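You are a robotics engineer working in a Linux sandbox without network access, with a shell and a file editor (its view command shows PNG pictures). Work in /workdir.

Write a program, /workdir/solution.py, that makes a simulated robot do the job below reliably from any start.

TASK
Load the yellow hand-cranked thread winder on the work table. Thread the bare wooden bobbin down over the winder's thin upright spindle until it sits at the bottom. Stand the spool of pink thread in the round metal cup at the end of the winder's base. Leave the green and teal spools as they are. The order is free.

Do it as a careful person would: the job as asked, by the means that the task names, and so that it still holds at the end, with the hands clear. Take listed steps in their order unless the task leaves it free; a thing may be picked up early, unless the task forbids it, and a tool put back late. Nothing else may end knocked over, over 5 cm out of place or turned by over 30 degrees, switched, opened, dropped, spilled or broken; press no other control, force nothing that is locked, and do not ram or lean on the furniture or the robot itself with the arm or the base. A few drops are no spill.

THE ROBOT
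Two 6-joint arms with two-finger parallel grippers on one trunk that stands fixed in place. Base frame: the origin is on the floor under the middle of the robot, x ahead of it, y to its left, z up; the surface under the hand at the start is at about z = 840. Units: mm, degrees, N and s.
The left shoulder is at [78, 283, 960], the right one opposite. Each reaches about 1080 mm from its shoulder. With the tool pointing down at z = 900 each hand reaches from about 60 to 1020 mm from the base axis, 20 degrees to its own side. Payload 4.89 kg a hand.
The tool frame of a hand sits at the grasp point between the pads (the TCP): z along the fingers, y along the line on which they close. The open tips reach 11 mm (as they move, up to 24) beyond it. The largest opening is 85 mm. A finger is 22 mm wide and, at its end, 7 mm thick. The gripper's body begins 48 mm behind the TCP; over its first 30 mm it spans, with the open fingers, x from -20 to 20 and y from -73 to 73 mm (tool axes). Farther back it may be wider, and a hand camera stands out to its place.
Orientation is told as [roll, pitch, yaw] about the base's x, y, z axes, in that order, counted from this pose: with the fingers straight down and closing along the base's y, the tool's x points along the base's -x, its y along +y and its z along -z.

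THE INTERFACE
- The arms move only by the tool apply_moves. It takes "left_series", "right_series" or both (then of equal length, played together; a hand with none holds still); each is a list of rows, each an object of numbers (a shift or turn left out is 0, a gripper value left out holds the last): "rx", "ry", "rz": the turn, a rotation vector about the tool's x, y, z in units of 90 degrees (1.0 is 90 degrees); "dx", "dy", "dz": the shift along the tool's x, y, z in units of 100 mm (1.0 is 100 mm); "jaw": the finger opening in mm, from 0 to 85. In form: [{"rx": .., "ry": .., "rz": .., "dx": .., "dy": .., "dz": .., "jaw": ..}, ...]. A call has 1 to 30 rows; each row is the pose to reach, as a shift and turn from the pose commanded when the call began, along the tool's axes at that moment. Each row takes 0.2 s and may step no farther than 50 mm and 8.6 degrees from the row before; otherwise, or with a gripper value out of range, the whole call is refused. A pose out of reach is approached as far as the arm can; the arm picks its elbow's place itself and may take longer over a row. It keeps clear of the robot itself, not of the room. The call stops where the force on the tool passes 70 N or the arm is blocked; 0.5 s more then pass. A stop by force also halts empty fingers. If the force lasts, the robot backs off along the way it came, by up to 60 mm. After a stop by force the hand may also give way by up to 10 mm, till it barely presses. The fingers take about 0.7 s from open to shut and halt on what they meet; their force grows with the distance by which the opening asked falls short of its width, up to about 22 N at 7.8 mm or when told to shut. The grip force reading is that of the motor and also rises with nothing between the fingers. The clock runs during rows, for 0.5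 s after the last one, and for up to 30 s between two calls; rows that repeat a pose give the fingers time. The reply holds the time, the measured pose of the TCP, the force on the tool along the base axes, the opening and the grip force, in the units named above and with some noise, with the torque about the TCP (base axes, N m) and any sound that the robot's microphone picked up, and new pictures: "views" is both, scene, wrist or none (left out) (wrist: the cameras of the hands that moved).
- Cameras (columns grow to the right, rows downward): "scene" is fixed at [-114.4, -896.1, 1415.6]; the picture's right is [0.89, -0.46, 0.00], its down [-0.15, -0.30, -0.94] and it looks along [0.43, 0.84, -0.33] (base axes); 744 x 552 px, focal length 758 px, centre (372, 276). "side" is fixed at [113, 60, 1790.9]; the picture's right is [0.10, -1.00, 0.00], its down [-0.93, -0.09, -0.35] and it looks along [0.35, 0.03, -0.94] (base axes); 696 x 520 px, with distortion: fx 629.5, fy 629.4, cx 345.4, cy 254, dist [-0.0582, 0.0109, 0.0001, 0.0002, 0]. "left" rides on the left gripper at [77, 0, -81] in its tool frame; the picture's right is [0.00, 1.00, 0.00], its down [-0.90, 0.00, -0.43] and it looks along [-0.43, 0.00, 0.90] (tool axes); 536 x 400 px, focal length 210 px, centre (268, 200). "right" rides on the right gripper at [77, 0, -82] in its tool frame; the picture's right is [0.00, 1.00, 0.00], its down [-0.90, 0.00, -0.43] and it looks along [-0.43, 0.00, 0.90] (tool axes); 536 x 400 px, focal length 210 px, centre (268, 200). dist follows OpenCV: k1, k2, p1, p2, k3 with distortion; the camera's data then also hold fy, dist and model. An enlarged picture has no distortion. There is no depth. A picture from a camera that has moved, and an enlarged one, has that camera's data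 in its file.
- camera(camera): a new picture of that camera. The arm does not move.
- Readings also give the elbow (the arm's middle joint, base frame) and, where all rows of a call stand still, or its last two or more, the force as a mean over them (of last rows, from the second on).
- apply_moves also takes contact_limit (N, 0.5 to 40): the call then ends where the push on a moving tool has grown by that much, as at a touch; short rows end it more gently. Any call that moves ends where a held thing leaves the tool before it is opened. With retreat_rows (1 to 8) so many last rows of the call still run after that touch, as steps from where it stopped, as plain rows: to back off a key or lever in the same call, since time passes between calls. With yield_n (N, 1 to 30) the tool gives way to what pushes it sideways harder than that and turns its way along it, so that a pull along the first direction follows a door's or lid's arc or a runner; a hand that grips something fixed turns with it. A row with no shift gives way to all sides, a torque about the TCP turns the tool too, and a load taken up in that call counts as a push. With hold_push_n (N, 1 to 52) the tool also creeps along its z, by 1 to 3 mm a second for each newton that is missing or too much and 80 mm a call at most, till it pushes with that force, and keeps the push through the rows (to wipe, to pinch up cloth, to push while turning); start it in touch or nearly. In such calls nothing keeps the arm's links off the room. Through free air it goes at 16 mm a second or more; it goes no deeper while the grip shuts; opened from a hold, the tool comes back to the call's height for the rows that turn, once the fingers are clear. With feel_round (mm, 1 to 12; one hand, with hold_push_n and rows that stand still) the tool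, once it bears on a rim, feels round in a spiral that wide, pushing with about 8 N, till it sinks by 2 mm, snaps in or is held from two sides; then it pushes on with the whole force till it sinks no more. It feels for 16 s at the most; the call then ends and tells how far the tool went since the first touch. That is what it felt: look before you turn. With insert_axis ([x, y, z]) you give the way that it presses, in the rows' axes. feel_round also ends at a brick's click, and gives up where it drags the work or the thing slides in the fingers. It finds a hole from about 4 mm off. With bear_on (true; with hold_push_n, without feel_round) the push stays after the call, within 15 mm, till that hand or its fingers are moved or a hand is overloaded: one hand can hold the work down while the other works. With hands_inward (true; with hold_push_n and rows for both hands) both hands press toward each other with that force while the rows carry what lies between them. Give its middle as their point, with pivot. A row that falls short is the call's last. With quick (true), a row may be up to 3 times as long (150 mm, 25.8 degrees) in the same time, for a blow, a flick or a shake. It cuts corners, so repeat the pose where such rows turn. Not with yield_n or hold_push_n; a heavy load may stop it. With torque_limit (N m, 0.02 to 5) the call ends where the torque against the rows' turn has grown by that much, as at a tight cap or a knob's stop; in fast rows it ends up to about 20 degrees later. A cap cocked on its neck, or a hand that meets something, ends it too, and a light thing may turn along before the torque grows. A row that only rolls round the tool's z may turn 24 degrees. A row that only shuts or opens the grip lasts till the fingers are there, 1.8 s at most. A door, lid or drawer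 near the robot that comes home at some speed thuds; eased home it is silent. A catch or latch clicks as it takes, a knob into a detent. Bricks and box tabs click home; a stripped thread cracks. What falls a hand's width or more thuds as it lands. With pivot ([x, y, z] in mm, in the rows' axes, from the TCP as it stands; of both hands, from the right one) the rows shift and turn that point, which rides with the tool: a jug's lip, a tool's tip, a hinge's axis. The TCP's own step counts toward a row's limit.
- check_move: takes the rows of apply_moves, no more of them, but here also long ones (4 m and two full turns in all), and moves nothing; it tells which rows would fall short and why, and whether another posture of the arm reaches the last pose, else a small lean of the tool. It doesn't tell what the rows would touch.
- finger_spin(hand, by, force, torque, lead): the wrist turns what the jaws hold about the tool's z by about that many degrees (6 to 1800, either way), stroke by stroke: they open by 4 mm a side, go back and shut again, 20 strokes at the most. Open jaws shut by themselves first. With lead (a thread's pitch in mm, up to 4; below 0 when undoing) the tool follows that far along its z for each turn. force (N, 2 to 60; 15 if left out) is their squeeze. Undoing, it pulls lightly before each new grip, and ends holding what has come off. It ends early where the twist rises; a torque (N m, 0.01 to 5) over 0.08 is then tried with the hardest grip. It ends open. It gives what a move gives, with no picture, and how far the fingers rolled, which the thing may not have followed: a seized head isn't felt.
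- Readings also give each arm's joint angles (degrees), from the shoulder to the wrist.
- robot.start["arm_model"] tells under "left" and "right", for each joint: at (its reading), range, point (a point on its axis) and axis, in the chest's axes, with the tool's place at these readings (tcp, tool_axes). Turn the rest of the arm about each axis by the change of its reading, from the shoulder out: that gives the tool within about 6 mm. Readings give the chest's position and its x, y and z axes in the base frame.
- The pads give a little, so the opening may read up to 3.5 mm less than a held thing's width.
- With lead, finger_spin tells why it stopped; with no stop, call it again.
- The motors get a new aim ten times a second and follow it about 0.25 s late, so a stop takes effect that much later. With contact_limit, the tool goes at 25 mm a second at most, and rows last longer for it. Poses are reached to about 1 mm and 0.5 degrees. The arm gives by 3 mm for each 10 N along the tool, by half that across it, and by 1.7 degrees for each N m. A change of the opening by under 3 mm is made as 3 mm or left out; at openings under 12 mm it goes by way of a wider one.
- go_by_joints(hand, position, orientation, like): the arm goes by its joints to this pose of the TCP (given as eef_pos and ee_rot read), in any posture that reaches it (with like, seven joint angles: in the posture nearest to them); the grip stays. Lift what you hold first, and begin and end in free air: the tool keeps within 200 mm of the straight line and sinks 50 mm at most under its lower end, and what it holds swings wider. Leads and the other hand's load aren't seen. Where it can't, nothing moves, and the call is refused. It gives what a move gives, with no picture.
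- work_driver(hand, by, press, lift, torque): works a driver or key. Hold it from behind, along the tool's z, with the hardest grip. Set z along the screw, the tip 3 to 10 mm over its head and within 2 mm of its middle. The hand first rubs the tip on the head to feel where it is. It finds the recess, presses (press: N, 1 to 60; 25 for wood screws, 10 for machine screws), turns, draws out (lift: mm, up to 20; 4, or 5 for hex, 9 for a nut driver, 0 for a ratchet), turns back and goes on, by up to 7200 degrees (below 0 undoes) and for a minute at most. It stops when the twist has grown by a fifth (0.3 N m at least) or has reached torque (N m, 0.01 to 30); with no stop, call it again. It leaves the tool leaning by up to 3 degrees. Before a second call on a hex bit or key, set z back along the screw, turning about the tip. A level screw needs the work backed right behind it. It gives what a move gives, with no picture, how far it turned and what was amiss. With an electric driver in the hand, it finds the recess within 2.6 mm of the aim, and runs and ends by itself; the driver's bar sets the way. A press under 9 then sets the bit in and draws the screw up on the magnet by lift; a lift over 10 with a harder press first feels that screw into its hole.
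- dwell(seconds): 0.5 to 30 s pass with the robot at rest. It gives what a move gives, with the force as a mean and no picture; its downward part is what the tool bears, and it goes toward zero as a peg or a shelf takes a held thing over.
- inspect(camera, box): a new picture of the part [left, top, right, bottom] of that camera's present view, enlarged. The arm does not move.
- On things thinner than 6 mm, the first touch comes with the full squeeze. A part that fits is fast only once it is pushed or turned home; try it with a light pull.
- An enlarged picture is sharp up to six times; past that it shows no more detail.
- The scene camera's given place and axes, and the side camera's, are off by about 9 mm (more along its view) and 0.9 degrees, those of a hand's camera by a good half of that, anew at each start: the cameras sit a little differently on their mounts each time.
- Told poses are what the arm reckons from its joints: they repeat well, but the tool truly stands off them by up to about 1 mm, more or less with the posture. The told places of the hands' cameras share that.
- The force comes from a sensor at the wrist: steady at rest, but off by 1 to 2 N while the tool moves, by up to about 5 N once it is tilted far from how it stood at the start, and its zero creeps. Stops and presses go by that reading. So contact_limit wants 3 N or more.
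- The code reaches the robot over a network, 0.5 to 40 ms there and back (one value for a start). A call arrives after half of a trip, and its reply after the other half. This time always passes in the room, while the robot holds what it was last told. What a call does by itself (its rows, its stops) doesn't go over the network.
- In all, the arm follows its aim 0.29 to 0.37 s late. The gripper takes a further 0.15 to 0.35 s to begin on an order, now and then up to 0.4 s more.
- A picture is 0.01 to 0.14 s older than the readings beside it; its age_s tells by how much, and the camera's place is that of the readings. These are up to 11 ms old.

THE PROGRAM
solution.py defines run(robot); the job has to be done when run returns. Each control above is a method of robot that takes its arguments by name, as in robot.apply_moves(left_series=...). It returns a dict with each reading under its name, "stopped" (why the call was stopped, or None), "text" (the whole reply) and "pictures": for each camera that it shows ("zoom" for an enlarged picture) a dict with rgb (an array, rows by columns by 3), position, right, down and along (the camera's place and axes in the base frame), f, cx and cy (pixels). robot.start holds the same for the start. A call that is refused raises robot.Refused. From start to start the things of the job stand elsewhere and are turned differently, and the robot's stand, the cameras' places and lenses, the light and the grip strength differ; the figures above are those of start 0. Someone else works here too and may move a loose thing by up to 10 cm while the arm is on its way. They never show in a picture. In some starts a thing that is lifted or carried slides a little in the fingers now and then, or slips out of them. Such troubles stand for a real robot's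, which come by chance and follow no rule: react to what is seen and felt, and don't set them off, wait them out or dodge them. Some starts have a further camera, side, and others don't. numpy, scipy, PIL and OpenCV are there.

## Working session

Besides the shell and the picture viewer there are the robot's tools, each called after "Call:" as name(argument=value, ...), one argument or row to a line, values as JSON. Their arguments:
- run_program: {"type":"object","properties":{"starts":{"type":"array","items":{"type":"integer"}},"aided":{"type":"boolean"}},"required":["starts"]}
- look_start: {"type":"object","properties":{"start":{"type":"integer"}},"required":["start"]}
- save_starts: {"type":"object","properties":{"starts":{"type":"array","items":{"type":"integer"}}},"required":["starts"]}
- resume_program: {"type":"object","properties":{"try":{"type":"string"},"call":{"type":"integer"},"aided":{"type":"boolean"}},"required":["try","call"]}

Start 0 reads:
clock: 0.0
left_eef_pos: [550.8, 349.8, 1196.2]
left_ee_rot: [0.0, 0.1, 0.0]
left_force: [0.0, 0.0, 0.0]
left_torque: [0.0, 0.0, 0.0]
left_grip_width: 85.3
left_gripper_force: 0.0
left_joint angles: [-7.5, -1.4, 0.0, 83.6, 82.1, 90.0, -7.6]
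left_elbow: [50.2, 412.1, 1384.8]
right_eef_pos: [451.3, -144.4, 1227.6]
right_ee_rot: [0.1, -0.1, -0.1]
right_force: [0.0, 0.0, 0.0]
right_torque: [0.0, 0.0, 0.0]
right_grip_width: 85.3
right_gripper_force: 0.0
right_joint angles: [18.8, -3.2, 0.0, 80.6, 77.6, 89.9, 18.9]
right_elbow: [35.0, -421.0, 1384.0]
chest position: [0.1, -0.1, 960.1]
chest axes: [[1.0, 0.0, 0.0], [0.0, 1.0, 0.0], [0.0, 0.0, 1.0]]
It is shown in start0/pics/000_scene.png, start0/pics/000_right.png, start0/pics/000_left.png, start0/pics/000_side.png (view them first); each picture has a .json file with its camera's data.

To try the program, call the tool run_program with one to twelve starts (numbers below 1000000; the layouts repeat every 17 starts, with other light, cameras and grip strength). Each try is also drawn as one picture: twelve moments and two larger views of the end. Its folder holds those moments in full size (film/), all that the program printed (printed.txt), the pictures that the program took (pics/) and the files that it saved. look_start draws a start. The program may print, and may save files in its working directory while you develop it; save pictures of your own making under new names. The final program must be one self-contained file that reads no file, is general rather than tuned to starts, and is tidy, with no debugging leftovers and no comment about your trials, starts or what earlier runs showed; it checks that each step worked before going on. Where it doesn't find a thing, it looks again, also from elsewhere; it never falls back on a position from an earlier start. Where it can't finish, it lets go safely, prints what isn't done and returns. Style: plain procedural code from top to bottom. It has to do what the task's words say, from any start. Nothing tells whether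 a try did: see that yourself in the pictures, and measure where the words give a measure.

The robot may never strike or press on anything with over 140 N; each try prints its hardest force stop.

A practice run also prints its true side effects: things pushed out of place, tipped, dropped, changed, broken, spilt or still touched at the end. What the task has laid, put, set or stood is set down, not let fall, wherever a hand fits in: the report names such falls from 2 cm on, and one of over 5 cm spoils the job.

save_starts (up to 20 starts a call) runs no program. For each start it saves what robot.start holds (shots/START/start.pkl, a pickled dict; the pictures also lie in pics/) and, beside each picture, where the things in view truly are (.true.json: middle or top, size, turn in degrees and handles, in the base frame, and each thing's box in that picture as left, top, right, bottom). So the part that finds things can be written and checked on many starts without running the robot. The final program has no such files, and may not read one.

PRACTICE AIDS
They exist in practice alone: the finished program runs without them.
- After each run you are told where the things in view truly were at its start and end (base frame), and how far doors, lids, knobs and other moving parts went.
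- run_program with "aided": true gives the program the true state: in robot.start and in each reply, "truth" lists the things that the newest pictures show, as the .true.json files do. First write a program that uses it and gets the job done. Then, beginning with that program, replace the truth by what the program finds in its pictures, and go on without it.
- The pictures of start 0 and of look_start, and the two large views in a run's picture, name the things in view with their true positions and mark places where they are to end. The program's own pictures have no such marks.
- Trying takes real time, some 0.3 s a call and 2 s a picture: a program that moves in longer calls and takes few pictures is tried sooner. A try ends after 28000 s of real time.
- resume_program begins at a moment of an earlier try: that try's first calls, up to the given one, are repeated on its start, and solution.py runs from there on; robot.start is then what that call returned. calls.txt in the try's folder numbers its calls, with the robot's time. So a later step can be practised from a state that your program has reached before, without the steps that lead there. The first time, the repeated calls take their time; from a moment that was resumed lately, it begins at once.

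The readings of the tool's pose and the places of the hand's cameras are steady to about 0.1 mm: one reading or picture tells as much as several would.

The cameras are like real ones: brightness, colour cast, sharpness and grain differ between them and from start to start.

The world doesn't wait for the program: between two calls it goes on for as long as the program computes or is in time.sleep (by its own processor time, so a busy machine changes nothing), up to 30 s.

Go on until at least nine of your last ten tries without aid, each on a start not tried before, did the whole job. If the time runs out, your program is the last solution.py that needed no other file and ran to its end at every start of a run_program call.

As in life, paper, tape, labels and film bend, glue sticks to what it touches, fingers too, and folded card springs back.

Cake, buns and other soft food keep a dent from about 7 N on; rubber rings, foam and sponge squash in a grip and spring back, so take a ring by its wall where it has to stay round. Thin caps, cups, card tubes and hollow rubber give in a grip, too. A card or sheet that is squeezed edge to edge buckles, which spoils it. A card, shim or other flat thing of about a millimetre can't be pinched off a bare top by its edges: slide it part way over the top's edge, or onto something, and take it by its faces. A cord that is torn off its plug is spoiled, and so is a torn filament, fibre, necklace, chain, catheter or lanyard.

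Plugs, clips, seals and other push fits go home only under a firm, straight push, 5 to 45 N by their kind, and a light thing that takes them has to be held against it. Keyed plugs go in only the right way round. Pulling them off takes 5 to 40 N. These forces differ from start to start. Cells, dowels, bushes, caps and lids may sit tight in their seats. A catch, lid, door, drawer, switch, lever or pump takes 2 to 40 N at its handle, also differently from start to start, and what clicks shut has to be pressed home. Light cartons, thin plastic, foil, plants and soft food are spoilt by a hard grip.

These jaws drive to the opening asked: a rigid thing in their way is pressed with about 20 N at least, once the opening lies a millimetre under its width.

```bash
cd /workdir; ls -laR . | head -50; cat start0/pics/*.json
```

```text
.:
total 16
drwxr-xr-x  4 agent agent 4096 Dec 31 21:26 .
drwxr-xr-x 22 root  root  4096 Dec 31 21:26 ..
drwxr-xr-x  2 agent agent 4096 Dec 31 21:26 pics
drwxr-xr-x  3 agent agent 4096 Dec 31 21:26 start0

./pics:
total 8
drwxr-xr-x 2 agent agent 4096 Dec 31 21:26 .
drwxr-xr-x 4 agent agent 4096 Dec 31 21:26 ..

./start0:
total 12
drwxr-xr-x 3 agent agent 4096 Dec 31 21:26 .
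drwxr-xr-x 4 agent agent 4096 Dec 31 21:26 ..
drwxr-xr-x 2 agent agent 4096 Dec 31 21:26 pics

./start0/pics:
total 1736
drwxr-xr-x 2 agent agent   4096 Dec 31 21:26 .
drwxr-xr-x 3 agent agent   4096 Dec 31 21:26 ..
-rw-r--r-- 1 agent agent    191 Jan  1  1970 000_left.json
-rw-r--r-- 1 agent agent 316850 Jan  1  1970 000_left.png
-rw-r--r-- 1 agent agent    194 Jan  1  1970 000_right.json
-rw-r--r-- 1 agent agent 345615 Jan  1  1970 000_right.png
-rw-r--r-- 1 agent agent    198 Jan  1  1970 000_scene.json
-rw-r--r-- 1 agent agent 620698 Jan  1  1970 000_scene.png
-rw-r--r-- 1 agent agent    272 Jan  1  1970 000_side.json
-rw-r--r-- 1 agent agent 459023 Jan  1  1970 000_side.png
{"position": [473.3, 349.4, 1277.4], "right": [0.0011, 1.0, 0.0002], "down": [0.904, -0.0011, 0.4275], "along": [0.4275, -0.0003, -0.904], "f": 209.9, "cx": 268.0, "cy": 200.0, "age_s": 0.09}{"position": [374.3, -144.1, 1309.1], "right": [0.0014, 1.0, 0.0019], "down": [0.9027, -0.0021, 0.4303], "along": [0.4303, 0.0011, -0.9027], "f": 209.9, "cx": 268.0, "cy": 200.0, "age_s": 0.101}{"position": [-114.4, -896.1, 1415.6], "right": [0.8894, -0.4571, 0.0], "down": [-0.1525, -0.2968, -0.9427], "along": [0.4309, 0.8385, -0.3337], "f": 758.3, "cx": 372.0, "cy": 276.0, "age_s": 0.087}{"position": [113.0, 60.0, 1790.9], "right": [0.0954, -0.9954, 0.0], "down": [-0.9315, -0.0892, -0.3528], "along": [0.3511, 0.0336, -0.9357], "f": 629.5, "cx": 345.4, "cy": 254.0, "fy": 629.4, "dist": [-0.0582, 0.0109, 0.0001, 0.0002, 0], "model": "radial", "age_s": 0.11}
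```

View /workdir/start0/pics/000_scene.png

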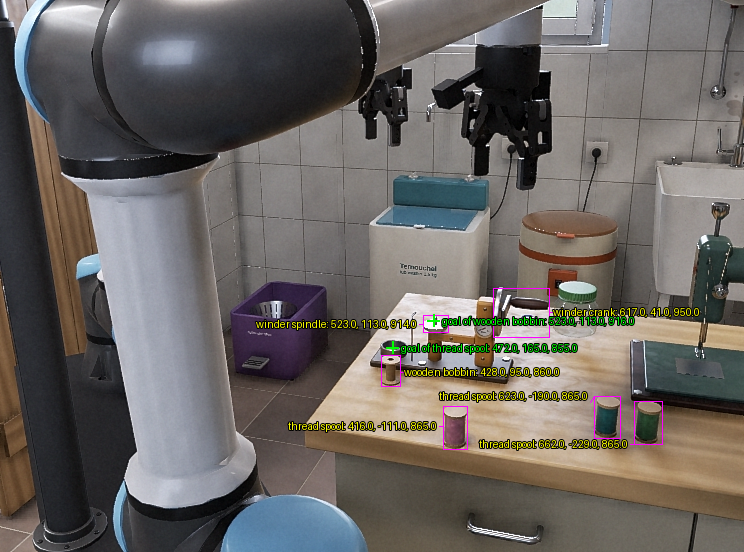

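View /workdir/start0/pics/000_right.png

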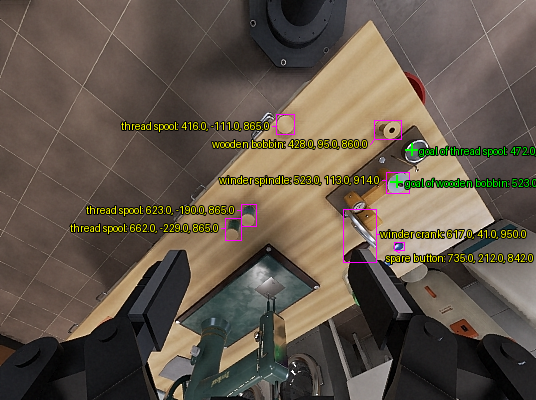

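View /workdir/start0/pics/000_left.png

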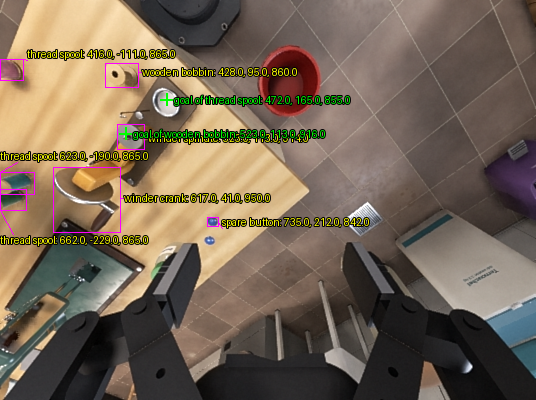

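View /workdir/start0/pics/000_side.png

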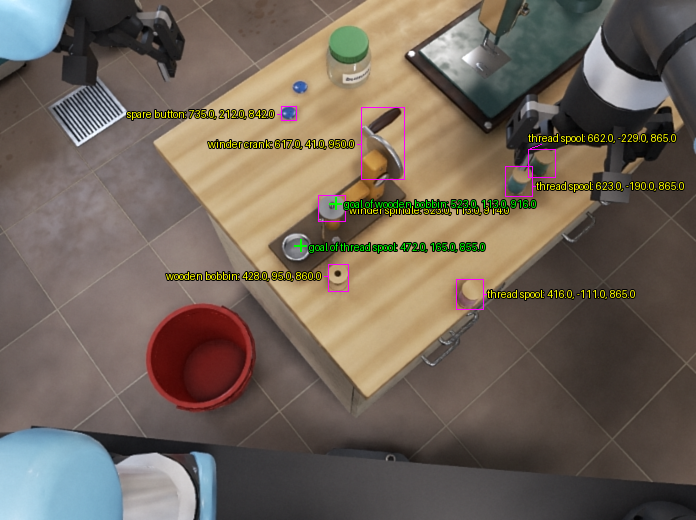

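Call:
save_starts(
  starts=[0,1,2,3,4,5,6,7,8,9,10,11,12,13,14,15,16],
)

```text
shots/0: start.pkl, pics/000_scene.true.json, pics/000_right.true.json, pics/000_left.true.json, pics/000_side.true.json
shots/1: start.pkl, pics/000_scene.true.json, pics/000_right.true.json, pics/000_left.true.json, pics/000_side.true.json
shots/2: start.pkl, pics/000_scene.true.json, pics/000_right.true.json, pics/000_left.true.json, pics/000_side.true.json
shots/3: start.pkl, pics/000_scene.true.json, pics/000_right.true.json, pics/000_left.true.json, pics/000_side.true.json
shots/4: start.pkl, pics/000_scene.true.json, pics/000_right.true.json, pics/000_left.true.json, pics/000_side.true.json
shots/5: start.pkl, pics/000_scene.true.json, pics/000_right.true.json, pics/000_left.true.json, pics/000_side.true.json
shots/6: start.pkl, pics/000_scene.true.json, pics/000_right.true.json, pics/000_left.true.json, pics/000_side.true.json
shots/7: start.pkl, pics/000_scene.true.json, pics/000_right.true.json, pics/000_left.true.json, pics/000_side.true.json
shots/8: start.pkl, pics/000_scene.true.json, pics/000_right.true.json, pics/000_left.true.json, pics/000_side.true.json
shots/9: start.pkl, pics/000_scene.true.json, pics/000_right.true.json, pics/000_left.true.json, pics/000_side.true.json
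shots/10: start.pkl, pics/000_scene.true.json, pics/000_right.true.json, pics/000_left.true.json, pics/000_side.true.json
shots/11: start.pkl, pics/000_scene.true.json, pics/000_right.true.json, pics/000_left.true.json, pics/000_side.true.json
shots/12: start.pkl, pics/000_scene.true.json, pics/000_right.true.json, pics/000_left.true.json, pics/000_side.true.json
shots/13: start.pkl, pics/000_scene.true.json, pics/000_right.true.json, pics/000_left.true.json, pics/000_side.true.json
shots/14: start.pkl, pics/000_scene.true.json, pics/000_right.true.json, pics/000_left.true.json, pics/000_side.true.json
shots/15: start.pkl, pics/000_scene.true.json, pics/000_right.true.json, pics/000_left.true.json, pics/000_side.true.json
shots/16: start.pkl, pics/000_scene.true.json, pics/000_right.true.json, pics/000_left.true.json, pics/000_side.true.json
```

```bash
cd /workdir; nproc; free -g; python3 -c "import cv2,scipy,numpy,sys;print(cv2.__version__,scipy.__version__,numpy.__version__,sys.version)"; pip list 2>/dev/null | head -50
```

```text
2
               total        used        free      shared  buff/cache   available
Mem:               3           0           3           0           0           3
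Swap:              0           0           0
4.12.0 1.16.1 2.3.5 3.13.15 (main, Aug  5 2026, 12:25:43) [GCC 15.3.0]
```

```bash
cd /workdir; ls shots/0 shots/0/pics; cat shots/0/pics/000_scene.true.json; echo; cat shots/0/pics/000_side.true.json; python3 -c "
import pickle
d=pickle.load(open('shots/0/start.pkl','rb'))
for k,v in d.items():
    if k=='pictures':
        for c,p in v.items(): print(c,{a:(b.shape if a=='rgb' else b) for a,b in p.items()})
    else: print(k,repr(v))
"
```

```text
shots/0:
pics
start.pkl

shots/0/pics:
000_left.json
000_left.png
000_left.true.json
000_right.json
000_right.png
000_right.true.json
000_scene.json
000_scene.png
000_scene.true.json
000_side.json
000_side.png
000_side.true.json
{"time_s": 0.0, "things": [{"name": "wooden bobbin", "centre": [428.0, 95.0, 860.0], "size": [32.0, 32.0, 40.0], "yaw": 174.0, "tilt": 0, "foot_top_z": [840.0, 880.0], "box": [381, 355, 400, 386]}, {"name": "winder spindle", "top": [523.0, 113.0, 916.0], "size": [40.0, 40.0], "yaw": -45.0}, {"name": "thread spool", "centre": [416.0, -111.0, 865.0], "size": [32.0, 30.0, 50.0], "yaw": -105.0, "tilt": 0, "foot_top_z": [840.0, 890.0], "box": [443, 406, 467, 449]}, {"name": "winder spool cup", "top": [472.0, 165.0, 855.0], "size": [36.0, 36.0], "yaw": -45.0}, {"name": "winder spindle", "centre": [523.0, 113.0, 914.0], "moves": "turns", "axis": [0.0, 0.0, 1.0], "pivot": [523.0, 113.0, 913.0], "now": -0.0, "shut_open": [0.0, 360.0], "box": [423, 315, 448, 332]}, {"name": "winder crank", "centre": [617.0, 41.0, 950.0], "handles": [[667.0, 40.0, 950.0]], "moves": "turns", "axis": [0.71, -0.71, 0.0], "pivot": [595.0, 41.0, 950.0], "now": -0.0, "shut_open": [0.0, 360.0], "box": [493, 288, 549, 337]}, {"name": "thread spool", "centre": [623.0, -190.0, 865.0], "size":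 [32.0, 30.0, 50.0], "yaw": 135.0, "tilt": 0, "foot_top_z": [840.0, 890.0], "box": [594, 396, 620, 438]}, {"name": "spare button", "centre": [735.0, 212.0, 842.0], "size": [27.0, 27.0, 5.0], "yaw": 155.0, "tilt": 0, "foot_top_z": [840.0, 845.0]}, {"name": "thread spool", "centre": [662.0, -229.0, 865.0], "size": [32.0, 30.0, 50.0], "yaw": 135.0, "tilt": 0, "foot_top_z": [840.0, 890.0], "box": [634, 401, 662, 444]}]}
{"time_s": 0.0, "things": [{"name": "wooden bobbin", "centre": [428.0, 95.0, 860.0], "size": [32.0, 32.0, 40.0], "yaw": 174.0, "tilt": 0, "foot_top_z": [840.0, 880.0], "box": [328, 264, 348, 291]}, {"name": "winder spindle", "top": [523.0, 113.0, 916.0], "size": [40.0, 40.0], "yaw": -45.0}, {"name": "thread spool", "centre": [416.0, -111.0, 865.0], "size": [32.0, 30.0, 50.0], "yaw": -105.0, "tilt": 0, "foot_top_z": [840.0, 890.0], "box": [456, 279, 483, 309]}, {"name": "winder spool cup", "top": [472.0, 165.0, 855.0], "size": [36.0, 36.0], "yaw": -45.0}, {"name": "winder spindle", "centre": [523.0, 113.0, 914.0], "moves": "turns", "axis": [0.0, 0.0, 1.0], "pivot": [523.0, 113.0, 913.0], "now": -0.0, "shut_open": [0.0, 360.0], "box": [318, 195, 345, 221]}, {"name": "winder crank", "centre": [617.0, 41.0, 950.0], "handles": [[667.0, 40.0, 950.0]], "moves": "turns", "axis": [0.71, -0.71, 0.0], "pivot": [595.0, 41.0, 950.0], "now": -0.0, "shut_open": [0.0, 360.0], "box": [361, 107, 404, 179]}, {"name": "thread spool", "centre": [623.0, -190.0, 865.0], "size": [32.0, 30.0, 50.0], "yaw": 135.0, "tilt": 0, "foot_top_z": [840.0, 890.0], "box": [505, 166, 532, 196]}, {"name": "spare button", "centre": [735.0, 212.0, 842.0], "size": [27.0, 27.0, 5.0], "yaw": 155.0, "tilt": 0, "foot_top_z": [840.0, 845.0], "box": [281, 106, 296, 120]}, {"name": "thread spool", "centre":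 [662.0, -229.0, 865.0], "size": [32.0, 30.0, 50.0], "yaw": 135.0, "tilt": 0, "foot_top_z": [840.0, 890.0], "box": [528, 149, 555, 177]}]}stopped None
text 'clock: 0.0\nleft_eef_pos: [550.8, 349.8, 1196.2]\nleft_ee_rot: [0.0, 0.1, 0.0]\nleft_force: [0.0, 0.0, 0.0]\nleft_torque: [0.0, 0.0, 0.0]\nleft_grip_width: 85.3\nleft_gripper_force: 0.0\nleft_joint angles: [-7.5, -1.4, 0.0, 83.6, 82.1, 90.0, -7.6]\nleft_elbow: [50.2, 412.1, 1384.8]\nright_eef_pos: [451.3, -144.4, 1227.6]\nright_ee_rot: [0.1, -0.1, -0.1]\nright_force: [0.0, 0.0, 0.0]\nright_torque: [0.0, 0.0, 0.0]\nright_grip_width: 85.3\nright_gripper_force: 0.0\nright_joint angles: [18.8, -3.2, 0.0, 80.6, 77.6, 89.9, 18.9]\nright_elbow: [35.0, -421.0, 1384.0]\nchest position: [0.1, -0.1, 960.1]\nchest axes: [[1.0, 0.0, 0.0], [0.0, 1.0, 0.0], [0.0, 0.0, 1.0]]'
clock 0.0
left_eef_pos [550.8, 349.8, 1196.2]
left_ee_rot [0.0, 0.1, 0.0]
left_force [0.0, 0.0, 0.0]
left_torque [0.0, 0.0, 0.0]
left_grip_width 85.3
left_gripper_force 0.0
left_joint angles [-7.5, -1.4, 0.0, 83.6, 82.1, 90.0, -7.6]
left_elbow [50.2, 412.1, 1384.8]
right_eef_pos [451.3, -144.4, 1227.6]
right_ee_rot [0.1, -0.1, -0.1]
right_force [0.0, 0.0, 0.0]
right_torque [0.0, 0.0, 0.0]
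right_grip_width 85.3
right_gripper_force 0.0
right_joint angles [18.8, -3.2, 0.0, 80.6, 77.6, 89.9, 18.9]
right_elbow [35.0, -421.0, 1384.0]
chest position [0.1, -0.1, 960.1]
chest axes [[1.0, 0.0, 0.0], [0.0, 1.0, 0.0], [0.0, 0.0, 1.0]]
scene {'position': array([-114.4, -896.1, 1415.6]), 'right': array([ 0.8894, -0.4571,  0.    ]), 'down': array([-0.1525, -0.2968, -0.9427]), 'along': array([ 0.4309,  0.8385, -0.3337]), 'f': 758.3, 'cx': 372.0, 'cy': 276.0, 'age_s': 0.087, 'rgb': (552, 744, 3)}
right {'position': array([ 374.3, -144.1, 1309.1]), 'right': array([0.0014, 1.    , 0.0019]), 'down': array([ 0.9027, -0.0021,  0.4303]), 'along': array([ 0.4303,  0.0011, -0.9027]), 'f': 209.9, 'cx': 268.0, 'cy': 200.0, 'age_s': 0.101, 'rgb': (400, 536, 3)}
left {'position': array([ 473.3,  349.4, 1277.4]), 'right': array([1.1e-03, 1.0e+00, 2.0e-04]), 'down': array([ 0.904 , -0.0011,  0.4275]), 'along': array([ 4.275e-01, -3.000e-04, -9.040e-01]), 'f': 209.9, 'cx': 268.0, 'cy': 200.0, 'age_s': 0.09, 'rgb': (400, 536, 3)}
side {'position': array([ 113. ,   60. , 1790.9]), 'right': array([ 0.0954, -0.9954,  0.    ]), 'down': array([-0.9315, -0.0892, -0.3528]), 'along': array([ 0.3511,  0.0336, -0.9357]), 'f': 629.5, 'cx': 345.4, 'cy': 254.0, 'fy': 629.4, 'dist': array([-0.0582,  0.0109,  0.0001,  0.0002,  0.    ]), 'model': 'radial', 'age_s': 0.11, 'rgb': (520, 696, 3)}
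arm_model {'left': {'at': [-7.54, -1.45, 0.0, 83.6, 82.07, 90.0, -7.58], 'range': [[-170.0, 170.0], [-95.0, 112.0], [0.0, 0.0], [2.0, 164.0], [-66.0, 273.0], [-170.0, 170.0], [-175.0, 175.0]], 'point': [[60.0, 420.0, 0.0], [78.1, 283.2, 0.0], [78.1, 283.2, 0.0], [50.3, 411.7, 424.9], [435.3, 462.6, 478.4], [451.9, 336.7, 478.4], [550.9, 349.9, 378.2]], 'axis': [[0.0, 0.0, -1.0], [-0.1313, 0.9913, 0.0], [0.0, 0.0, 0.0], [-0.1313, 0.9913, 0.0], [0.1313, -0.9913, 0.0], [0.9913, 0.1313, -0.0014], [0.0014, 0.0001, 1.0]], 'slides': [False, False, False, False, False, False, False], 'tcp': [550.7, 349.8, 236.2], 'tool_axes': [[-1.0, 0.0006, 0.0014], [0.0006, 1.0, -0.0001], [-0.0014, -0.0001, -1.0]]}, 'right': {'at': [18.84, -3.19, 0.0, 80.65, 77.58, 89.94, 18.9], 'range': [[-170.0, 170.0], [-95.0, 112.0], [0.0, 0.0], [2.0, 164.0], [-66.0, 273.0], [-170.0, 170.0], [-175.0, 175.0]], 'point': [[60.0, -420.0, 0.0], [15.4, -289.4, 0.0], [15.4, -289.4, 0.0], [35.4, -421.0, 424.3], [397.5, -297.4, 509.4], [356.5, -177.2, 509.4], [451.3, -144.8, 409.7]], 'axis': [[0.0, 0.0, 1.0], [-0.323, 0.9464, 0.0], [0.0, 0.0, 0.0], [-0.323, 0.9464, 0.0], [0.323, -0.9464, 0.0], [-0.9464, -0.323, -0.0022], [0.0017, 0.0017, -1.0]], 'slides': [False, False, False, False, False, False, False], 'tcp': [451.5, -144.5, 267.6], 'tool_axes': [[-1.0, 0.001, -0.0017], [0.001, 1.0, 0.0017], [0.0017, 0.0017, -1.0]]}}
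```

```bash
cd /workdir; cat > summ.py <<'E'
import pickle,json,glob,sys
import numpy as np
from PIL import Image
ss=[int(a) for a in sys.argv[1:]] or range(17)
for s in ss:
    d=pickle.load(open(f'shots/{s}/start.pkl','rb'))
    th={}
    for f in glob.glob(f'shots/{s}/pics/*.true.json'):
        for t in json.load(open(f))['things']:
            k=(t['name'],tuple(t.get('centre',t.get('top'))))
            th[k]=t
    print('==',s,list(d['pictures']),'L',d['left_eef_pos'],d['left_ee_rot'],'R',d['right_eef_pos'],d['right_ee_rot'],'chest',d['chest position'], 'scene',d['pictures']['scene']['position'],d['pictures']['scene']['f'],d['pictures']['scene']['rgb'].shape, d['pictures']['left']['f'],d['pictures']['left']['rgb'].shape)
    for k in sorted(th):
        t=th[k]
        print('   ',k,t.get('size'),t.get('yaw'),t.get('foot_top_z'),t.get('tilt'),t.get('handles'))
E
python3 summ.py
```

```text
== 0 ['scene', 'right', 'left', 'side'] L [550.8, 349.8, 1196.2] [0.0, 0.1, 0.0] R [451.3, -144.4, 1227.6] [0.1, -0.1, -0.1] chest [0.1, -0.1, 960.1] scene [-114.4 -896.1 1415.6] 758.3 (552, 744, 3) 209.9 (400, 536, 3)
    ('spare button', (735.0, 212.0, 842.0)) [27.0, 27.0, 5.0] 155.0 [840.0, 845.0] 0 None
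    ('thread spool', (416.0, -111.0, 865.0)) [32.0, 30.0, 50.0] -105.0 [840.0, 890.0] 0 None
    ('thread spool', (623.0, -190.0, 865.0)) [32.0, 30.0, 50.0] 135.0 [840.0, 890.0] 0 None
    ('thread spool', (662.0, -229.0, 865.0)) [32.0, 30.0, 50.0] 135.0 [840.0, 890.0] 0 None
    ('winder crank', (617.0, 41.0, 950.0)) None None None None [[667.0, 40.0, 950.0]]
    ('winder spindle', (523.0, 113.0, 914.0)) None None None None None
    ('winder spindle', (523.0, 113.0, 916.0)) [40.0, 40.0] -45.0 None None None
    ('winder spool cup', (472.0, 165.0, 855.0)) [36.0, 36.0] -45.0 None None None
    ('wooden bobbin', (428.0, 95.0, 860.0)) [32.0, 32.0, 40.0] 174.0 [840.0, 880.0] 0 None
== 1 ['scene', 'right', 'left', 'side'] L [528.6, 275.2, 1203.0] [0.0, 0.0, 0.0] R [522.7, -202.3, 1175.4] [0.0, 0.0, 0.0] chest [0.2, -0.0, 960.0] scene [1171.1  -40.  1292.8] 758.3 (552, 744, 3) 209.9 (400, 536, 3)
    ('button jar lid', (799.0, 78.0, 919.0)) [68.0, 68.0, 15.0] -55.0 [911.0, 926.0] 0 None
    ('needle bar', (832.0, -178.0, 955.0)) None None None None None
    ('presser foot', (847.0, -163.0, 1060.0)) None None None None [[847.0, -163.0, 1124.0]]
    ('spare button', (700.0, 177.0, 842.0)) [27.0, 27.0, 5.0] 155.0 [840.0, 845.0] 0 None
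    ('spare button', (757.0, 163.0, 842.0)) [27.0, 27.0, 5.0] 135.0 [840.0, 845.0] 0 None
    ('thread spool', (414.0, -123.0, 865.0)) [32.0, 30.0, 50.0] -7.0 [840.0, 890.0] 0 None
    ('thread spool', (530.0, -283.0, 865.0)) [32.0, 30.0, 50.0] 135.0 [840.0, 890.0] 0 None
    ('thread spool', (569.0, -322.0, 865.0)) [32.0, 30.0, 50.0] 135.0 [840.0, 890.0] 0 None
    ('winder crank', (582.0, 6.0, 950.0)) None None None None [[632.0, 5.0, 950.0]]
    ('winder spindle', (488.0, 78.0, 914.0)) None None None None None
    ('winder spindle', (488.0, 78.0, 916.0)) [40.0, 40.0] -45.0 None None None
    ('winder spool cup', (436.0, 129.0, 855.0)) [36.0, 36.0] -45.0 None None None
    ('wooden bobbin', (267.0, 13.0, 860.0)) [32.0, 32.0, 40.0] -43.0 [840.0, 880.0] 0 None
== 2 ['scene', 'right', 'left', 'side'] L [505.3, 242.8, 1195.2] [0.0, -0.2, 0.0] R [462.4, -104.4, 1165.4] [0.0, 0.0, -0.1] chest [-0.1, -0.1, 959.9] scene [ 249.  -730.2 1222.1] 758.3 (552, 744, 3) 209.9 (400, 536, 3)
    ('button jar', (764.0, 113.0, 881.0)) [80.0, 80.0, 83.0] -55.0 [840.0, 923.0] 0 None
    ('button jar lid', (764.0, 113.0, 919.0)) [68.0, 68.0, 15.0] -55.0 [911.0, 926.0] 0 None
    ('needle bar', (796.0, -143.0, 955.0)) None None None None None
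    ('presser foot', (811.0, -128.0, 1060.0)) None None None None [[812.0, -127.0, 1124.0]]
    ('spare button', (665.0, 212.0, 842.0)) [27.0, 27.0, 5.0] 155.0 [840.0, 845.0] 0 None
    ('spare button', (721.0, 198.0, 842.0)) [27.0, 27.0, 5.0] 135.0 [840.0, 845.0] 0 None
    ('thread spool', (426.0, -114.0, 865.0)) [32.0, 30.0, 50.0] 84.0 [840.0, 890.0] 0 None
    ('thread spool', (486.0, -175.0, 865.0)) [32.0, 30.0, 50.0] 135.0 [840.0, 890.0] 0 None
    ('thread spool', (525.0, -214.0, 865.0)) [32.0, 30.0, 50.0] 135.0 [840.0, 890.0] 0 None
    ('winder crank', (547.0, 41.0, 950.0)) None None None None [[596.0, 40.0, 950.0]]
    ('winder spindle', (453.0, 113.0, 914.0)) None None None None None
    ('winder spindle', (453.0, 113.0, 916.0)) [40.0, 40.0] -45.0 None None None
    ('winder spool cup', (401.0, 165.0, 855.0)) [36.0, 36.0] -45.0 None None None
    ('wooden bobbin', (226.0, 17.0, 860.0)) [32.0, 32.0, 40.0] -78.0 [840.0, 880.0] 0 None
== 3 ['scene', 'right', 'left', 'side'] L [467.0, 310.3, 1200.8] [0.0, 0.0, 0.1] R [543.4, -136.7, 1151.2] [0.0, 0.1, 0.0] chest [-0.0, 0.1, 960.0] scene [-203.6  875.1 1437. ] 758.3 (552, 744, 3) 209.9 (400, 536, 3)
    ('button jar', (764.0, 113.0, 881.0)) [80.0, 80.0, 83.0] -55.0 [840.0, 923.0] 0 None
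    ('button jar lid', (764.0, 113.0, 919.0)) [68.0, 68.0, 15.0] -55.0 [911.0, 926.0] 0 None
    ('needle bar', (796.0, -143.0, 955.0)) None None None None None
    ('presser foot', (811.0, -128.0, 1060.0)) None None None None [[812.0, -127.0, 1124.0]]
    ('spare button', (665.0, 212.0, 842.0)) [27.0, 27.0, 5.0] 155.0 [840.0, 845.0] 0 None
    ('thread spool', (503.0, -91.0, 865.0)) [32.0, 30.0, 50.0] 112.0 [840.0, 890.0] 0 None
    ('thread spool', (512.0, -231.0, 865.0)) [32.0, 30.0, 50.0] 135.0 [840.0, 890.0] 0 None
    ('thread spool', (551.0, -269.0, 865.0)) [32.0, 30.0, 50.0] 135.0 [840.0, 890.0] 0 None
    ('winder crank', (547.0, 41.0, 950.0)) None None None None [[596.0, 40.0, 950.0]]
    ('winder spindle', (453.0, 113.0, 914.0)) None None None None None
    ('winder spindle', (453.0, 113.0, 916.0)) [40.0, 40.0] -45.0 None None None
    ('winder spool cup', (401.0, 165.0, 855.0)) [36.0, 36.0] -45.0 None None None
    ('wooden bobbin', (363.0, 83.0, 860.0)) [32.0, 32.0, 40.0] -143.0 [840.0, 880.0] 0 None
== 4 ['scene', 'right', 'left', 'side'] L [494.0, 265.9, 1171.9] [0.0, 0.0, 0.0] R [442.6, -170.2, 1220.4] [0.0, 0.0, 0.1] chest [-0.1, -0.0, 960.0] scene [ 674.7  683.1 1164.1] 710.6 (552, 744, 3) 209.9 (400, 536, 3)
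    ('button jar lid', (799.0, 78.0, 919.0)) [68.0, 68.0, 15.0] -55.0 [911.0, 926.0] 0 None
    ('presser foot', (847.0, -163.0, 1060.0)) None None None None [[847.0, -163.0, 1124.0]]
    ('spare button', (700.0, 177.0, 842.0)) [27.0, 27.0, 5.0] 155.0 [840.0, 845.0] 0 None
    ('spare button', (757.0, 163.0, 842.0)) [27.0, 27.0, 5.0] 135.0 [840.0, 845.0] 0 None
    ('thread spool', (425.0, -136.0, 865.0)) [32.0, 30.0, 50.0] -2.0 [840.0, 890.0] 0 None
    ('thread spool', (536.0, -277.0, 865.0)) [32.0, 30.0, 50.0] 135.0 [840.0, 890.0] 0 None
    ('thread spool', (575.0, -316.0, 865.0)) [32.0, 30.0, 50.0] 135.0 [840.0, 890.0] 0 None
    ('winder crank', (582.0, 6.0, 950.0)) None None None None [[632.0, 5.0, 950.0]]
    ('winder spindle', (488.0, 78.0, 914.0)) None None None None None
    ('winder spindle', (488.0, 78.0, 916.0)) [40.0, 40.0] -45.0 None None None
    ('winder spool cup', (436.0, 129.0, 855.0)) [36.0, 36.0] -45.0 None None None
    ('wooden bobbin', (340.0, -23.0, 860.0)) [32.0, 32.0, 40.0] -91.0 [840.0, 880.0] 0 None
== 5 ['scene', 'right', 'left', 'side'] L [501.2, 249.9, 1183.6] [-0.1, 0.0, 0.0] R [522.3, -203.1, 1155.4] [0.0, 0.0, 0.0] chest [-0.2, 0.0, 960.0] scene [  96.9  615.6 1343.1] 745.3 (552, 744, 3) 209.9 (400, 536, 3)
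    ('button jar lid', (799.0, 78.0, 919.0)) [68.0, 68.0, 15.0] -55.0 [911.0, 926.0] 0 None
    ('needle bar', (832.0, -178.0, 955.0)) None None None None None
    ('presser foot', (847.0, -163.0, 1060.0)) None None None None [[847.0, -163.0, 1124.0]]
    ('spare button', (700.0, 177.0, 842.0)) [27.0, 27.0, 5.0] 155.0 [840.0, 845.0] 0 None
    ('spare button', (757.0, 163.0, 842.0)) [27.0, 27.0, 5.0] 135.0 [840.0, 845.0] 0 None
    ('thread spool', (460.0, -127.0, 865.0)) [32.0, 30.0, 50.0] 4.0 [840.0, 890.0] 0 None
    ('thread spool', (527.0, -286.0, 865.0)) [32.0, 30.0, 50.0] 135.0 [840.0, 890.0] 0 None
    ('thread spool', (566.0, -325.0, 865.0)) [32.0, 30.0, 50.0] 135.0 [840.0, 890.0] 0 None
    ('winder crank', (582.0, 6.0, 950.0)) None None None None [[632.0, 5.0, 950.0]]
    ('winder spindle', (488.0, 78.0, 914.0)) None None None None None
    ('winder spindle', (488.0, 78.0, 916.0)) [40.0, 40.0] -45.0 None None None
    ('winder spool cup', (436.0, 129.0, 855.0)) [36.0, 36.0] -45.0 None None None
    ('wooden bobbin', (363.0, -21.0, 860.0)) [32.0, 32.0, 40.0] 45.0 [840.0, 880.0] 0 None
== 6 ['scene', 'right', 'left', 'side'] L [538.8, 278.0, 1185.7] [0.0, 0.0, -0.1] R [467.3, -80.8, 1149.4] [0.0, 0.0, 0.0] chest [0.1, 0.0, 960.0] scene [ 745.3  688.1 1177.3] 702.0 (552, 744, 3) 209.9 (400, 536, 3)
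    ('button jar lid', (834.0, 113.0, 919.0)) [68.0, 68.0, 15.0] -55.0 [911.0, 926.0] 0 None
    ('needle bar', (867.0, -143.0, 955.0)) None None None None None
    ('presser foot', (882.0, -128.0, 1060.0)) None None None None [[882.0, -127.0, 1124.0]]
    ('spare button', (735.0, 212.0, 842.0)) [27.0, 27.0, 5.0] 155.0 [840.0, 845.0] 0 None
    ('spare button', (792.0, 198.0, 842.0)) [27.0, 27.0, 5.0] 135.0 [840.0, 845.0] 0 None
    ('thread spool', (496.0, -110.0, 865.0)) [32.0, 30.0, 50.0] -8.0 [840.0, 890.0] 0 None
    ('thread spool', (559.0, -255.0, 865.0)) [32.0, 30.0, 50.0] 135.0 [840.0, 890.0] 0 None
    ('thread spool', (598.0, -293.0, 865.0)) [32.0, 30.0, 50.0] 135.0 [840.0, 890.0] 0 None
    ('winder crank', (617.0, 41.0, 950.0)) None None None None [[667.0, 40.0, 950.0]]
    ('winder spindle', (523.0, 113.0, 914.0)) None None None None None
    ('winder spindle', (523.0, 113.0, 916.0)) [40.0, 40.0] -45.0 None None None
    ('winder spool cup', (472.0, 165.0, 855.0)) [36.0, 36.0] -45.0 None None None
    ('wooden bobbin', (442.0, 114.0, 860.0)) [32.0, 32.0, 40.0] 92.0 [840.0, 880.0] 0 None
== 7 ['scene', 'right', 'left', 'side'] L [563.1, 488.2, 1173.2] [0.0, 0.0, 0.0] R [470.1, -61.5, 1184.0] [0.0, 0.0, 0.0] chest [-0.1, -0.0, 959.9] scene [1059.   579.  1370.6] 758.3 (552, 744, 3) 209.9 (400, 536, 3)
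    ('needle bar', (832.0, -107.0, 955.0)) None None None None None
    ('presser foot', (847.0, -92.0, 1060.0)) None None None None [[847.0, -92.0, 1124.0]]
    ('spare button', (700.0, 247.0, 842.0)) [27.0, 27.0, 5.0] 155.0 [840.0, 845.0] 0 None
    ('thread spool', (496.0, -45.0, 865.0)) [32.0, 30.0, 50.0] 124.0 [840.0, 890.0] 0 None
    ('thread spool', (609.0, -134.0, 865.0)) [32.0, 30.0, 50.0] 135.0 [840.0, 890.0] 0 None
    ('thread spool', (648.0, -173.0, 865.0)) [32.0, 30.0, 50.0] 135.0 [840.0, 890.0] 0 None
    ('winder crank', (582.0, 77.0, 950.0)) None None None None [[632.0, 75.0, 950.0]]
    ('winder spindle', (488.0, 148.0, 914.0)) None None None None None
    ('winder spindle', (488.0, 148.0, 916.0)) [40.0, 40.0] -45.0 None None None
    ('winder spool cup', (436.0, 200.0, 855.0)) [36.0, 36.0] -45.0 None None None
    ('wooden bobbin', (345.0, 150.0, 860.0)) [32.0, 32.0, 40.0] 8.0 [840.0, 880.0] 0 None
== 8 ['scene', 'right', 'left', 'side'] L [482.5, 285.6, 1215.1] [0.0, 0.0, 0.0] R [450.9, -147.0, 1220.8] [0.0, 0.0, 0.0] chest [0.0, -0.0, 959.9] scene [ 990.1  411.5 1275. ] 729.6 (552, 744, 3) 209.9 (400, 536, 3)
    ('thread spool', (424.0, -107.0, 865.0)) [32.0, 30.0, 50.0] 76.0 [840.0, 890.0] 0 None
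    ('thread spool', (578.0, -197.0, 865.0)) [32.0, 30.0, 50.0] 135.0 [840.0, 890.0] 0 None
    ('thread spool', (617.0, -235.0, 865.0)) [32.0, 30.0, 50.0] 135.0 [840.0, 890.0] 0 None
    ('winder crank', (617.0, 41.0, 950.0)) None None None None [[667.0, 40.0, 950.0]]
    ('winder spindle', (523.0, 113.0, 914.0)) None None None None None
    ('winder spindle', (523.0, 113.0, 916.0)) [40.0, 40.0] -45.0 None None None
    ('winder spool cup', (472.0, 165.0, 855.0)) [36.0, 36.0] -45.0 None None None
    ('wooden bobbin', (334.0, -5.0, 860.0)) [32.0, 32.0, 40.0] 148.0 [840.0, 880.0] 0 None
== 9 ['scene', 'right', 'left', 'side'] L [499.4, 254.1, 1183.9] [0.0, 0.0, -0.1] R [491.6, -270.2, 1195.5] [0.0, 0.1, 0.0] chest [0.0, 0.1, 960.1] scene [ 698.3  667.8 1190.6] 734.6 (552, 744, 3) 209.9 (400, 536, 3)
    ('needle bar', (867.0, -214.0, 955.0)) None None None None None
    ('presser foot', (882.0, -198.0, 1060.0)) None None None None [[882.0, -198.0, 1124.0]]
    ('spare button', (735.0, 141.0, 842.0)) [27.0, 27.0, 5.0] 155.0 [840.0, 845.0] 0 None
    ('thread spool', (466.0, -103.0, 865.0)) [32.0, 30.0, 50.0] -92.0 [840.0, 890.0] 0 None
    ('thread spool', (618.0, -266.0, 865.0)) [32.0, 30.0, 50.0] 135.0 [840.0, 890.0] 0 None
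    ('thread spool', (657.0, -305.0, 865.0)) [32.0, 30.0, 50.0] 135.0 [840.0, 890.0] 0 None
    ('winder crank', (617.0, -29.0, 950.0)) None None None None [[667.0, -31.0, 950.0]]
    ('winder spindle', (523.0, 42.0, 914.0)) None None None None None
    ('winder spindle', (523.0, 42.0, 916.0)) [40.0, 40.0] -45.0 None None None
    ('winder spool cup', (472.0, 94.0, 855.0)) [36.0, 36.0] -45.0 None None None
    ('wooden bobbin', (378.0, -64.0, 860.0)) [32.0, 32.0, 40.0] 3.0 [840.0, 880.0] 0 None
== 10 ['scene', 'right', 'left', 'side'] L [479.9, 289.2, 1232.1] [0.0, 0.1, -0.1] R [461.3, -110.8, 1209.6] [0.0, 0.0, 0.0] chest [-0.1, 0.0, 960.0] scene [ 677.2  729.2 1190.5] 758.3 (552, 744, 3) 209.9 (400, 536, 3)
    ('presser foot', (847.0, -163.0, 1060.0)) None None None None [[847.0, -163.0, 1124.0]]
    ('thread spool', (494.0, -115.0, 865.0)) [32.0, 30.0, 50.0] -143.0 [840.0, 890.0] 0 None
    ('thread spool', (598.0, -215.0, 865.0)) [32.0, 30.0, 50.0] 135.0 [840.0, 890.0] 0 None
    ('thread spool', (637.0, -254.0, 865.0)) [32.0, 30.0, 50.0] 135.0 [840.0, 890.0] 0 None
    ('winder crank', (582.0, 6.0, 950.0)) None None None None [[632.0, 5.0, 950.0]]
    ('winder spindle', (488.0, 78.0, 914.0)) None None None None None
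    ('winder spindle', (488.0, 78.0, 916.0)) [40.0, 40.0] -45.0 None None None
    ('winder spool cup', (436.0, 129.0, 855.0)) [36.0, 36.0] -45.0 None None None
    ('wooden bobbin', (374.0, 87.0, 860.0)) [32.0, 32.0, 40.0] 69.0 [840.0, 880.0] 0 None
== 11 ['scene', 'right', 'left', 'side'] L [508.2, 236.9, 1206.1] [0.0, 0.0, 0.1] R [533.5, -170.2, 1169.0] [0.0, 0.1, 0.1] chest [-0.0, -0.0, 960.1] scene [ 820.9  574.6 1337.8] 758.3 (552, 744, 3) 209.9 (400, 536, 3)
    ('button jar lid', (799.0, 78.0, 919.0)) [68.0, 68.0, 15.0] -55.0 [911.0, 926.0] 0 None
    ('needle bar', (832.0, -178.0, 955.0)) None None None None None
    ('presser foot', (847.0, -163.0, 1060.0)) None None None None [[847.0, -163.0, 1124.0]]
    ('spare button', (700.0, 177.0, 842.0)) [27.0, 27.0, 5.0] 155.0 [840.0, 845.0] 0 None
    ('spare button', (757.0, 163.0, 842.0)) [27.0, 27.0, 5.0] 135.0 [840.0, 845.0] 0 None
    ('thread spool', (406.0, -130.0, 865.0)) [32.0, 30.0, 50.0] -71.0 [840.0, 890.0] 0 None
    ('thread spool', (580.0, -233.0, 865.0)) [32.0, 30.0, 50.0] 135.0 [840.0, 890.0] 0 None
    ('thread spool', (619.0, -272.0, 865.0)) [32.0, 30.0, 50.0] 135.0 [840.0, 890.0] 0 None
    ('winder crank', (582.0, 6.0, 950.0)) None None None None [[632.0, 5.0, 950.0]]
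    ('winder spindle', (488.0, 78.0, 914.0)) None None None None None
    ('winder spindle', (488.0, 78.0, 916.0)) [40.0, 40.0] -45.0 None None None
    ('winder spool cup', (436.0, 129.0, 855.0)) [36.0, 36.0] -45.0 None None None
    ('wooden bobbin', (301.0, -25.0, 860.0)) [32.0, 32.0, 40.0] -138.0 [840.0, 880.0] 0 None
== 12 ['scene', 'right', 'left', 'side'] L [499.4, 431.4, 1154.0] [0.0, 0.0, 0.0] R [546.6, -124.3, 1143.3] [0.0, 0.0, 0.0] chest [-0.0, 0.2, 960.1] scene [ 122.8 -642.7 1187.3] 758.3 (552, 744, 3) 209.9 (400, 536, 3)
    ('button jar lid', (799.0, 148.0, 919.0)) [68.0, 68.0, 15.0] -55.0 [911.0, 926.0] 0 None
    ('needle bar', (832.0, -107.0, 955.0)) None None None None None
    ('presser foot', (847.0, -92.0, 1060.0)) None None None None [[847.0, -92.0, 1124.0]]
    ('spare button', (700.0, 247.0, 842.0)) [27.0, 27.0, 5.0] 155.0 [840.0, 845.0] 0 None
    ('spare button', (757.0, 233.0, 842.0)) [27.0, 27.0, 5.0] 135.0 [840.0, 845.0] 0 None
    ('thread spool', (436.0, -36.0, 865.0)) [32.0, 30.0, 50.0] 158.0 [840.0, 890.0] 0 None
    ('thread spool', (578.0, -165.0, 865.0)) [32.0, 30.0, 50.0] 135.0 [840.0, 890.0] 0 None
    ('thread spool', (617.0, -204.0, 865.0)) [32.0, 30.0, 50.0] 135.0 [840.0, 890.0] 0 None
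    ('winder crank', (582.0, 77.0, 950.0)) None None None None [[632.0, 75.0, 950.0]]
    ('winder spindle', (488.0, 148.0, 914.0)) None None None None None
    ('winder spindle', (488.0, 148.0, 916.0)) [40.0, 40.0] -45.0 None None None
    ('winder spool cup', (436.0, 200.0, 855.0)) [36.0, 36.0] -45.0 None None None
    ('wooden bobbin', (323.0, 155.0, 860.0)) [32.0, 32.0, 40.0] 48.0 [840.0, 880.0] 0 None
== 13 ['scene', 'right', 'left', 'side'] L [532.1, 265.2, 1204.7] [0.0, 0.0, 0.0] R [524.9, -196.2, 1206.4] [0.0, 0.0, 0.0] chest [-0.0, 0.1, 959.8] scene [  94.6 -688.5 1267.2] 758.3 (552, 744, 3) 209.9 (400, 536, 3)
    ('button jar lid', (799.0, 78.0, 919.0)) [68.0, 68.0, 15.0] -55.0 [911.0, 926.0] 0 None
    ('needle bar', (832.0, -178.0, 955.0)) None None None None None
    ('presser foot', (847.0, -163.0, 1060.0)) None None None None [[847.0, -163.0, 1124.0]]
    ('spare button', (700.0, 177.0, 842.0)) [27.0, 27.0, 5.0] 155.0 [840.0, 845.0] 0 None
    ('spare button', (757.0, 163.0, 842.0)) [27.0, 27.0, 5.0] 135.0 [840.0, 845.0] 0 None
    ('thread spool', (449.0, -156.0, 865.0)) [32.0, 30.0, 50.0] -100.0 [840.0, 890.0] 0 None
    ('thread spool', (529.0, -218.0, 865.0)) [32.0, 30.0, 50.0] 135.0 [840.0, 890.0] 0 None
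    ('thread spool', (568.0, -257.0, 865.0)) [32.0, 30.0, 50.0] 135.0 [840.0, 890.0] 0 None
    ('winder crank', (582.0, 6.0, 950.0)) None None None None [[632.0, 5.0, 950.0]]
    ('winder spindle', (488.0, 78.0, 914.0)) None None None None None
    ('winder spindle', (488.0, 78.0, 916.0)) [40.0, 40.0] -45.0 None None None
    ('winder spool cup', (436.0, 129.0, 855.0)) [36.0, 36.0] -45.0 None None None
    ('wooden bobbin', (287.0, 30.0, 860.0)) [32.0, 32.0, 40.0] 38.0 [840.0, 880.0] 0 None
== 14 ['scene', 'right', 'left', 'side'] L [518.8, 211.6, 1141.2] [0.0, 0.0, 0.0] R [449.9, -151.7, 1223.9] [0.1, -0.1, -0.1] chest [0.1, -0.0, 960.1] scene [ 179.3 -677.6 1220.7] 725.4 (552, 744, 3) 209.9 (400, 536, 3)
    ('button jar', (799.0, 78.0, 881.0)) [80.0, 80.0, 83.0] -55.0 [840.0, 923.0] 0 None
    ('button jar lid', (799.0, 78.0, 919.0)) [68.0, 68.0, 15.0] -55.0 [911.0, 926.0] 0 None
    ('presser foot', (847.0, -163.0, 1060.0)) None None None None [[847.0, -163.0, 1124.0]]
    ('spare button', (700.0, 177.0, 842.0)) [27.0, 27.0, 5.0] 155.0 [840.0, 845.0] 0 None
    ('spare button', (757.0, 163.0, 842.0)) [27.0, 27.0, 5.0] 135.0 [840.0, 845.0] 0 None
    ('thread spool', (445.0, -150.0, 865.0)) [32.0, 30.0, 50.0] -88.0 [840.0, 890.0] 0 None
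    ('thread spool', (590.0, -223.0, 865.0)) [32.0, 30.0, 50.0] 135.0 [840.0, 890.0] 0 None
    ('thread spool', (629.0, -262.0, 865.0)) [32.0, 30.0, 50.0] 135.0 [840.0, 890.0] 0 None
    ('winder crank', (582.0, 6.0, 950.0)) None None None None [[632.0, 5.0, 950.0]]
    ('winder spindle', (488.0, 78.0, 914.0)) None None None None None
    ('winder spindle', (488.0, 78.0, 916.0)) [40.0, 40.0] -45.0 None None None
    ('winder spool cup', (436.0, 129.0, 855.0)) [36.0, 36.0] -45.0 None None None
    ('wooden bobbin', (316.0, 25.0, 860.0)) [32.0, 32.0, 40.0] -164.0 [840.0, 880.0] 0 None
== 15 ['scene', 'right', 'left', 'side'] L [519.3, 212.2, 1146.2] [-0.1, 0.0, 0.1] R [512.8, -225.7, 1147.3] [0.0, 0.0, 0.0] chest [0.0, 0.1, 960.0] scene [  85.2  650.  1205.2] 751.4 (552, 744, 3) 209.9 (400, 536, 3)
    ('button jar lid', (834.0, 42.0, 919.0)) [68.0, 68.0, 15.0] -55.0 [911.0, 926.0] 0 None
    ('needle bar', (867.0, -214.0, 955.0)) None None None None None
    ('presser foot', (882.0, -198.0, 1060.0)) None None None None [[882.0, -198.0, 1124.0]]
    ('spare button', (735.0, 141.0, 842.0)) [27.0, 27.0, 5.0] 155.0 [840.0, 845.0] 0 None
    ('spare button', (792.0, 127.0, 842.0)) [27.0, 27.0, 5.0] 135.0 [840.0, 845.0] 0 None
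    ('thread spool', (509.0, -98.0, 865.0)) [32.0, 30.0, 50.0] 105.0 [840.0, 890.0] 0 None
    ('thread spool', (638.0, -246.0, 865.0)) [32.0, 30.0, 50.0] 135.0 [840.0, 890.0] 0 None
    ('thread spool', (677.0, -285.0, 865.0)) [32.0, 30.0, 50.0] 135.0 [840.0, 890.0] 0 None
    ('winder crank', (617.0, -29.0, 950.0)) None None None None [[667.0, -31.0, 950.0]]
    ('winder spindle', (523.0, 42.0, 914.0)) None None None None None
    ('winder spindle', (523.0, 42.0, 916.0)) [40.0, 40.0] -45.0 None None None
    ('winder spool cup', (472.0, 94.0, 855.0)) [36.0, 36.0] -45.0 None None None
    ('wooden bobbin', (344.0, -55.0, 860.0)) [32.0, 32.0, 40.0] 149.0 [840.0, 880.0] 0 None
== 16 ['scene', 'right', 'left', 'side'] L [536.1, 383.0, 1211.8] [-0.1, 0.0, 0.0] R [455.4, -132.3, 1181.0] [0.0, 0.0, 0.0] chest [0.1, 0.1, 959.9] scene [ 653.2 -628.2 1353.8] 758.3 (552, 744, 3) 209.9 (400, 536, 3)
    ('presser foot', (882.0, -128.0, 1060.0)) None None None None [[882.0, -127.0, 1124.0]]
    ('thread spool', (478.0, -82.0, 865.0)) [32.0, 30.0, 50.0] -9.0 [840.0, 890.0] 0 None
    ('thread spool', (634.0, -179.0, 865.0)) [32.0, 30.0, 50.0] 135.0 [840.0, 890.0] 0 None
    ('thread spool', (673.0, -218.0, 865.0)) [32.0, 30.0, 50.0] 135.0 [840.0, 890.0] 0 None
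    ('winder crank', (617.0, 41.0, 950.0)) None None None None [[667.0, 40.0, 950.0]]
    ('winder spindle', (523.0, 113.0, 914.0)) None None None None None
    ('winder spindle', (523.0, 113.0, 916.0)) [40.0, 40.0] -45.0 None None None
    ('winder spool cup', (472.0, 165.0, 855.0)) [36.0, 36.0] -45.0 None None None
    ('wooden bobbin', (294.0, 24.0, 860.0)) [32.0, 32.0, 40.0] -156.0 [840.0, 880.0] 0 None
```

```bash
cd /workdir; cat > mont.py <<'E'
import sys
from PIL import Image, ImageDraw
def mont(files,out,cols=3,scale=1.0,labels=None):
    ims=[Image.open(f).convert('RGB') for f in files]
    w=int(max(i.width for i in ims)*scale);h=int(max(i.height for i in ims)*scale)
    rows=(len(ims)+cols-1)//cols
    M=Image.new('RGB',(w*cols,h*rows))
    for k,i in enumerate(ims):
        i=i.resize((int(i.width*scale),int(i.height*scale)),Image.LANCZOS)
        ImageDraw.Draw(i).text((3,3),labels[k] if labels else files[k][-40:],fill=(255,255,0))
        M.paste(i,((k%cols)*w,(k//cols)*h))
    M.save(out)
if __name__=='__main__':
    mont(sys.argv[4:],sys.argv[1],int(sys.argv[2]),float(sys.argv[3]))
E
mkdir -p v; python3 mont.py v/a.png 3 0.8 shots/{1,2,3,4,5,6,7,8,9}/pics/000_scene.png;python3 mont.py v/b.png 3 1 shots/{1,2,3,4,5,6,7,8,9}/pics/000_right.png
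```

```text
(no output)
```

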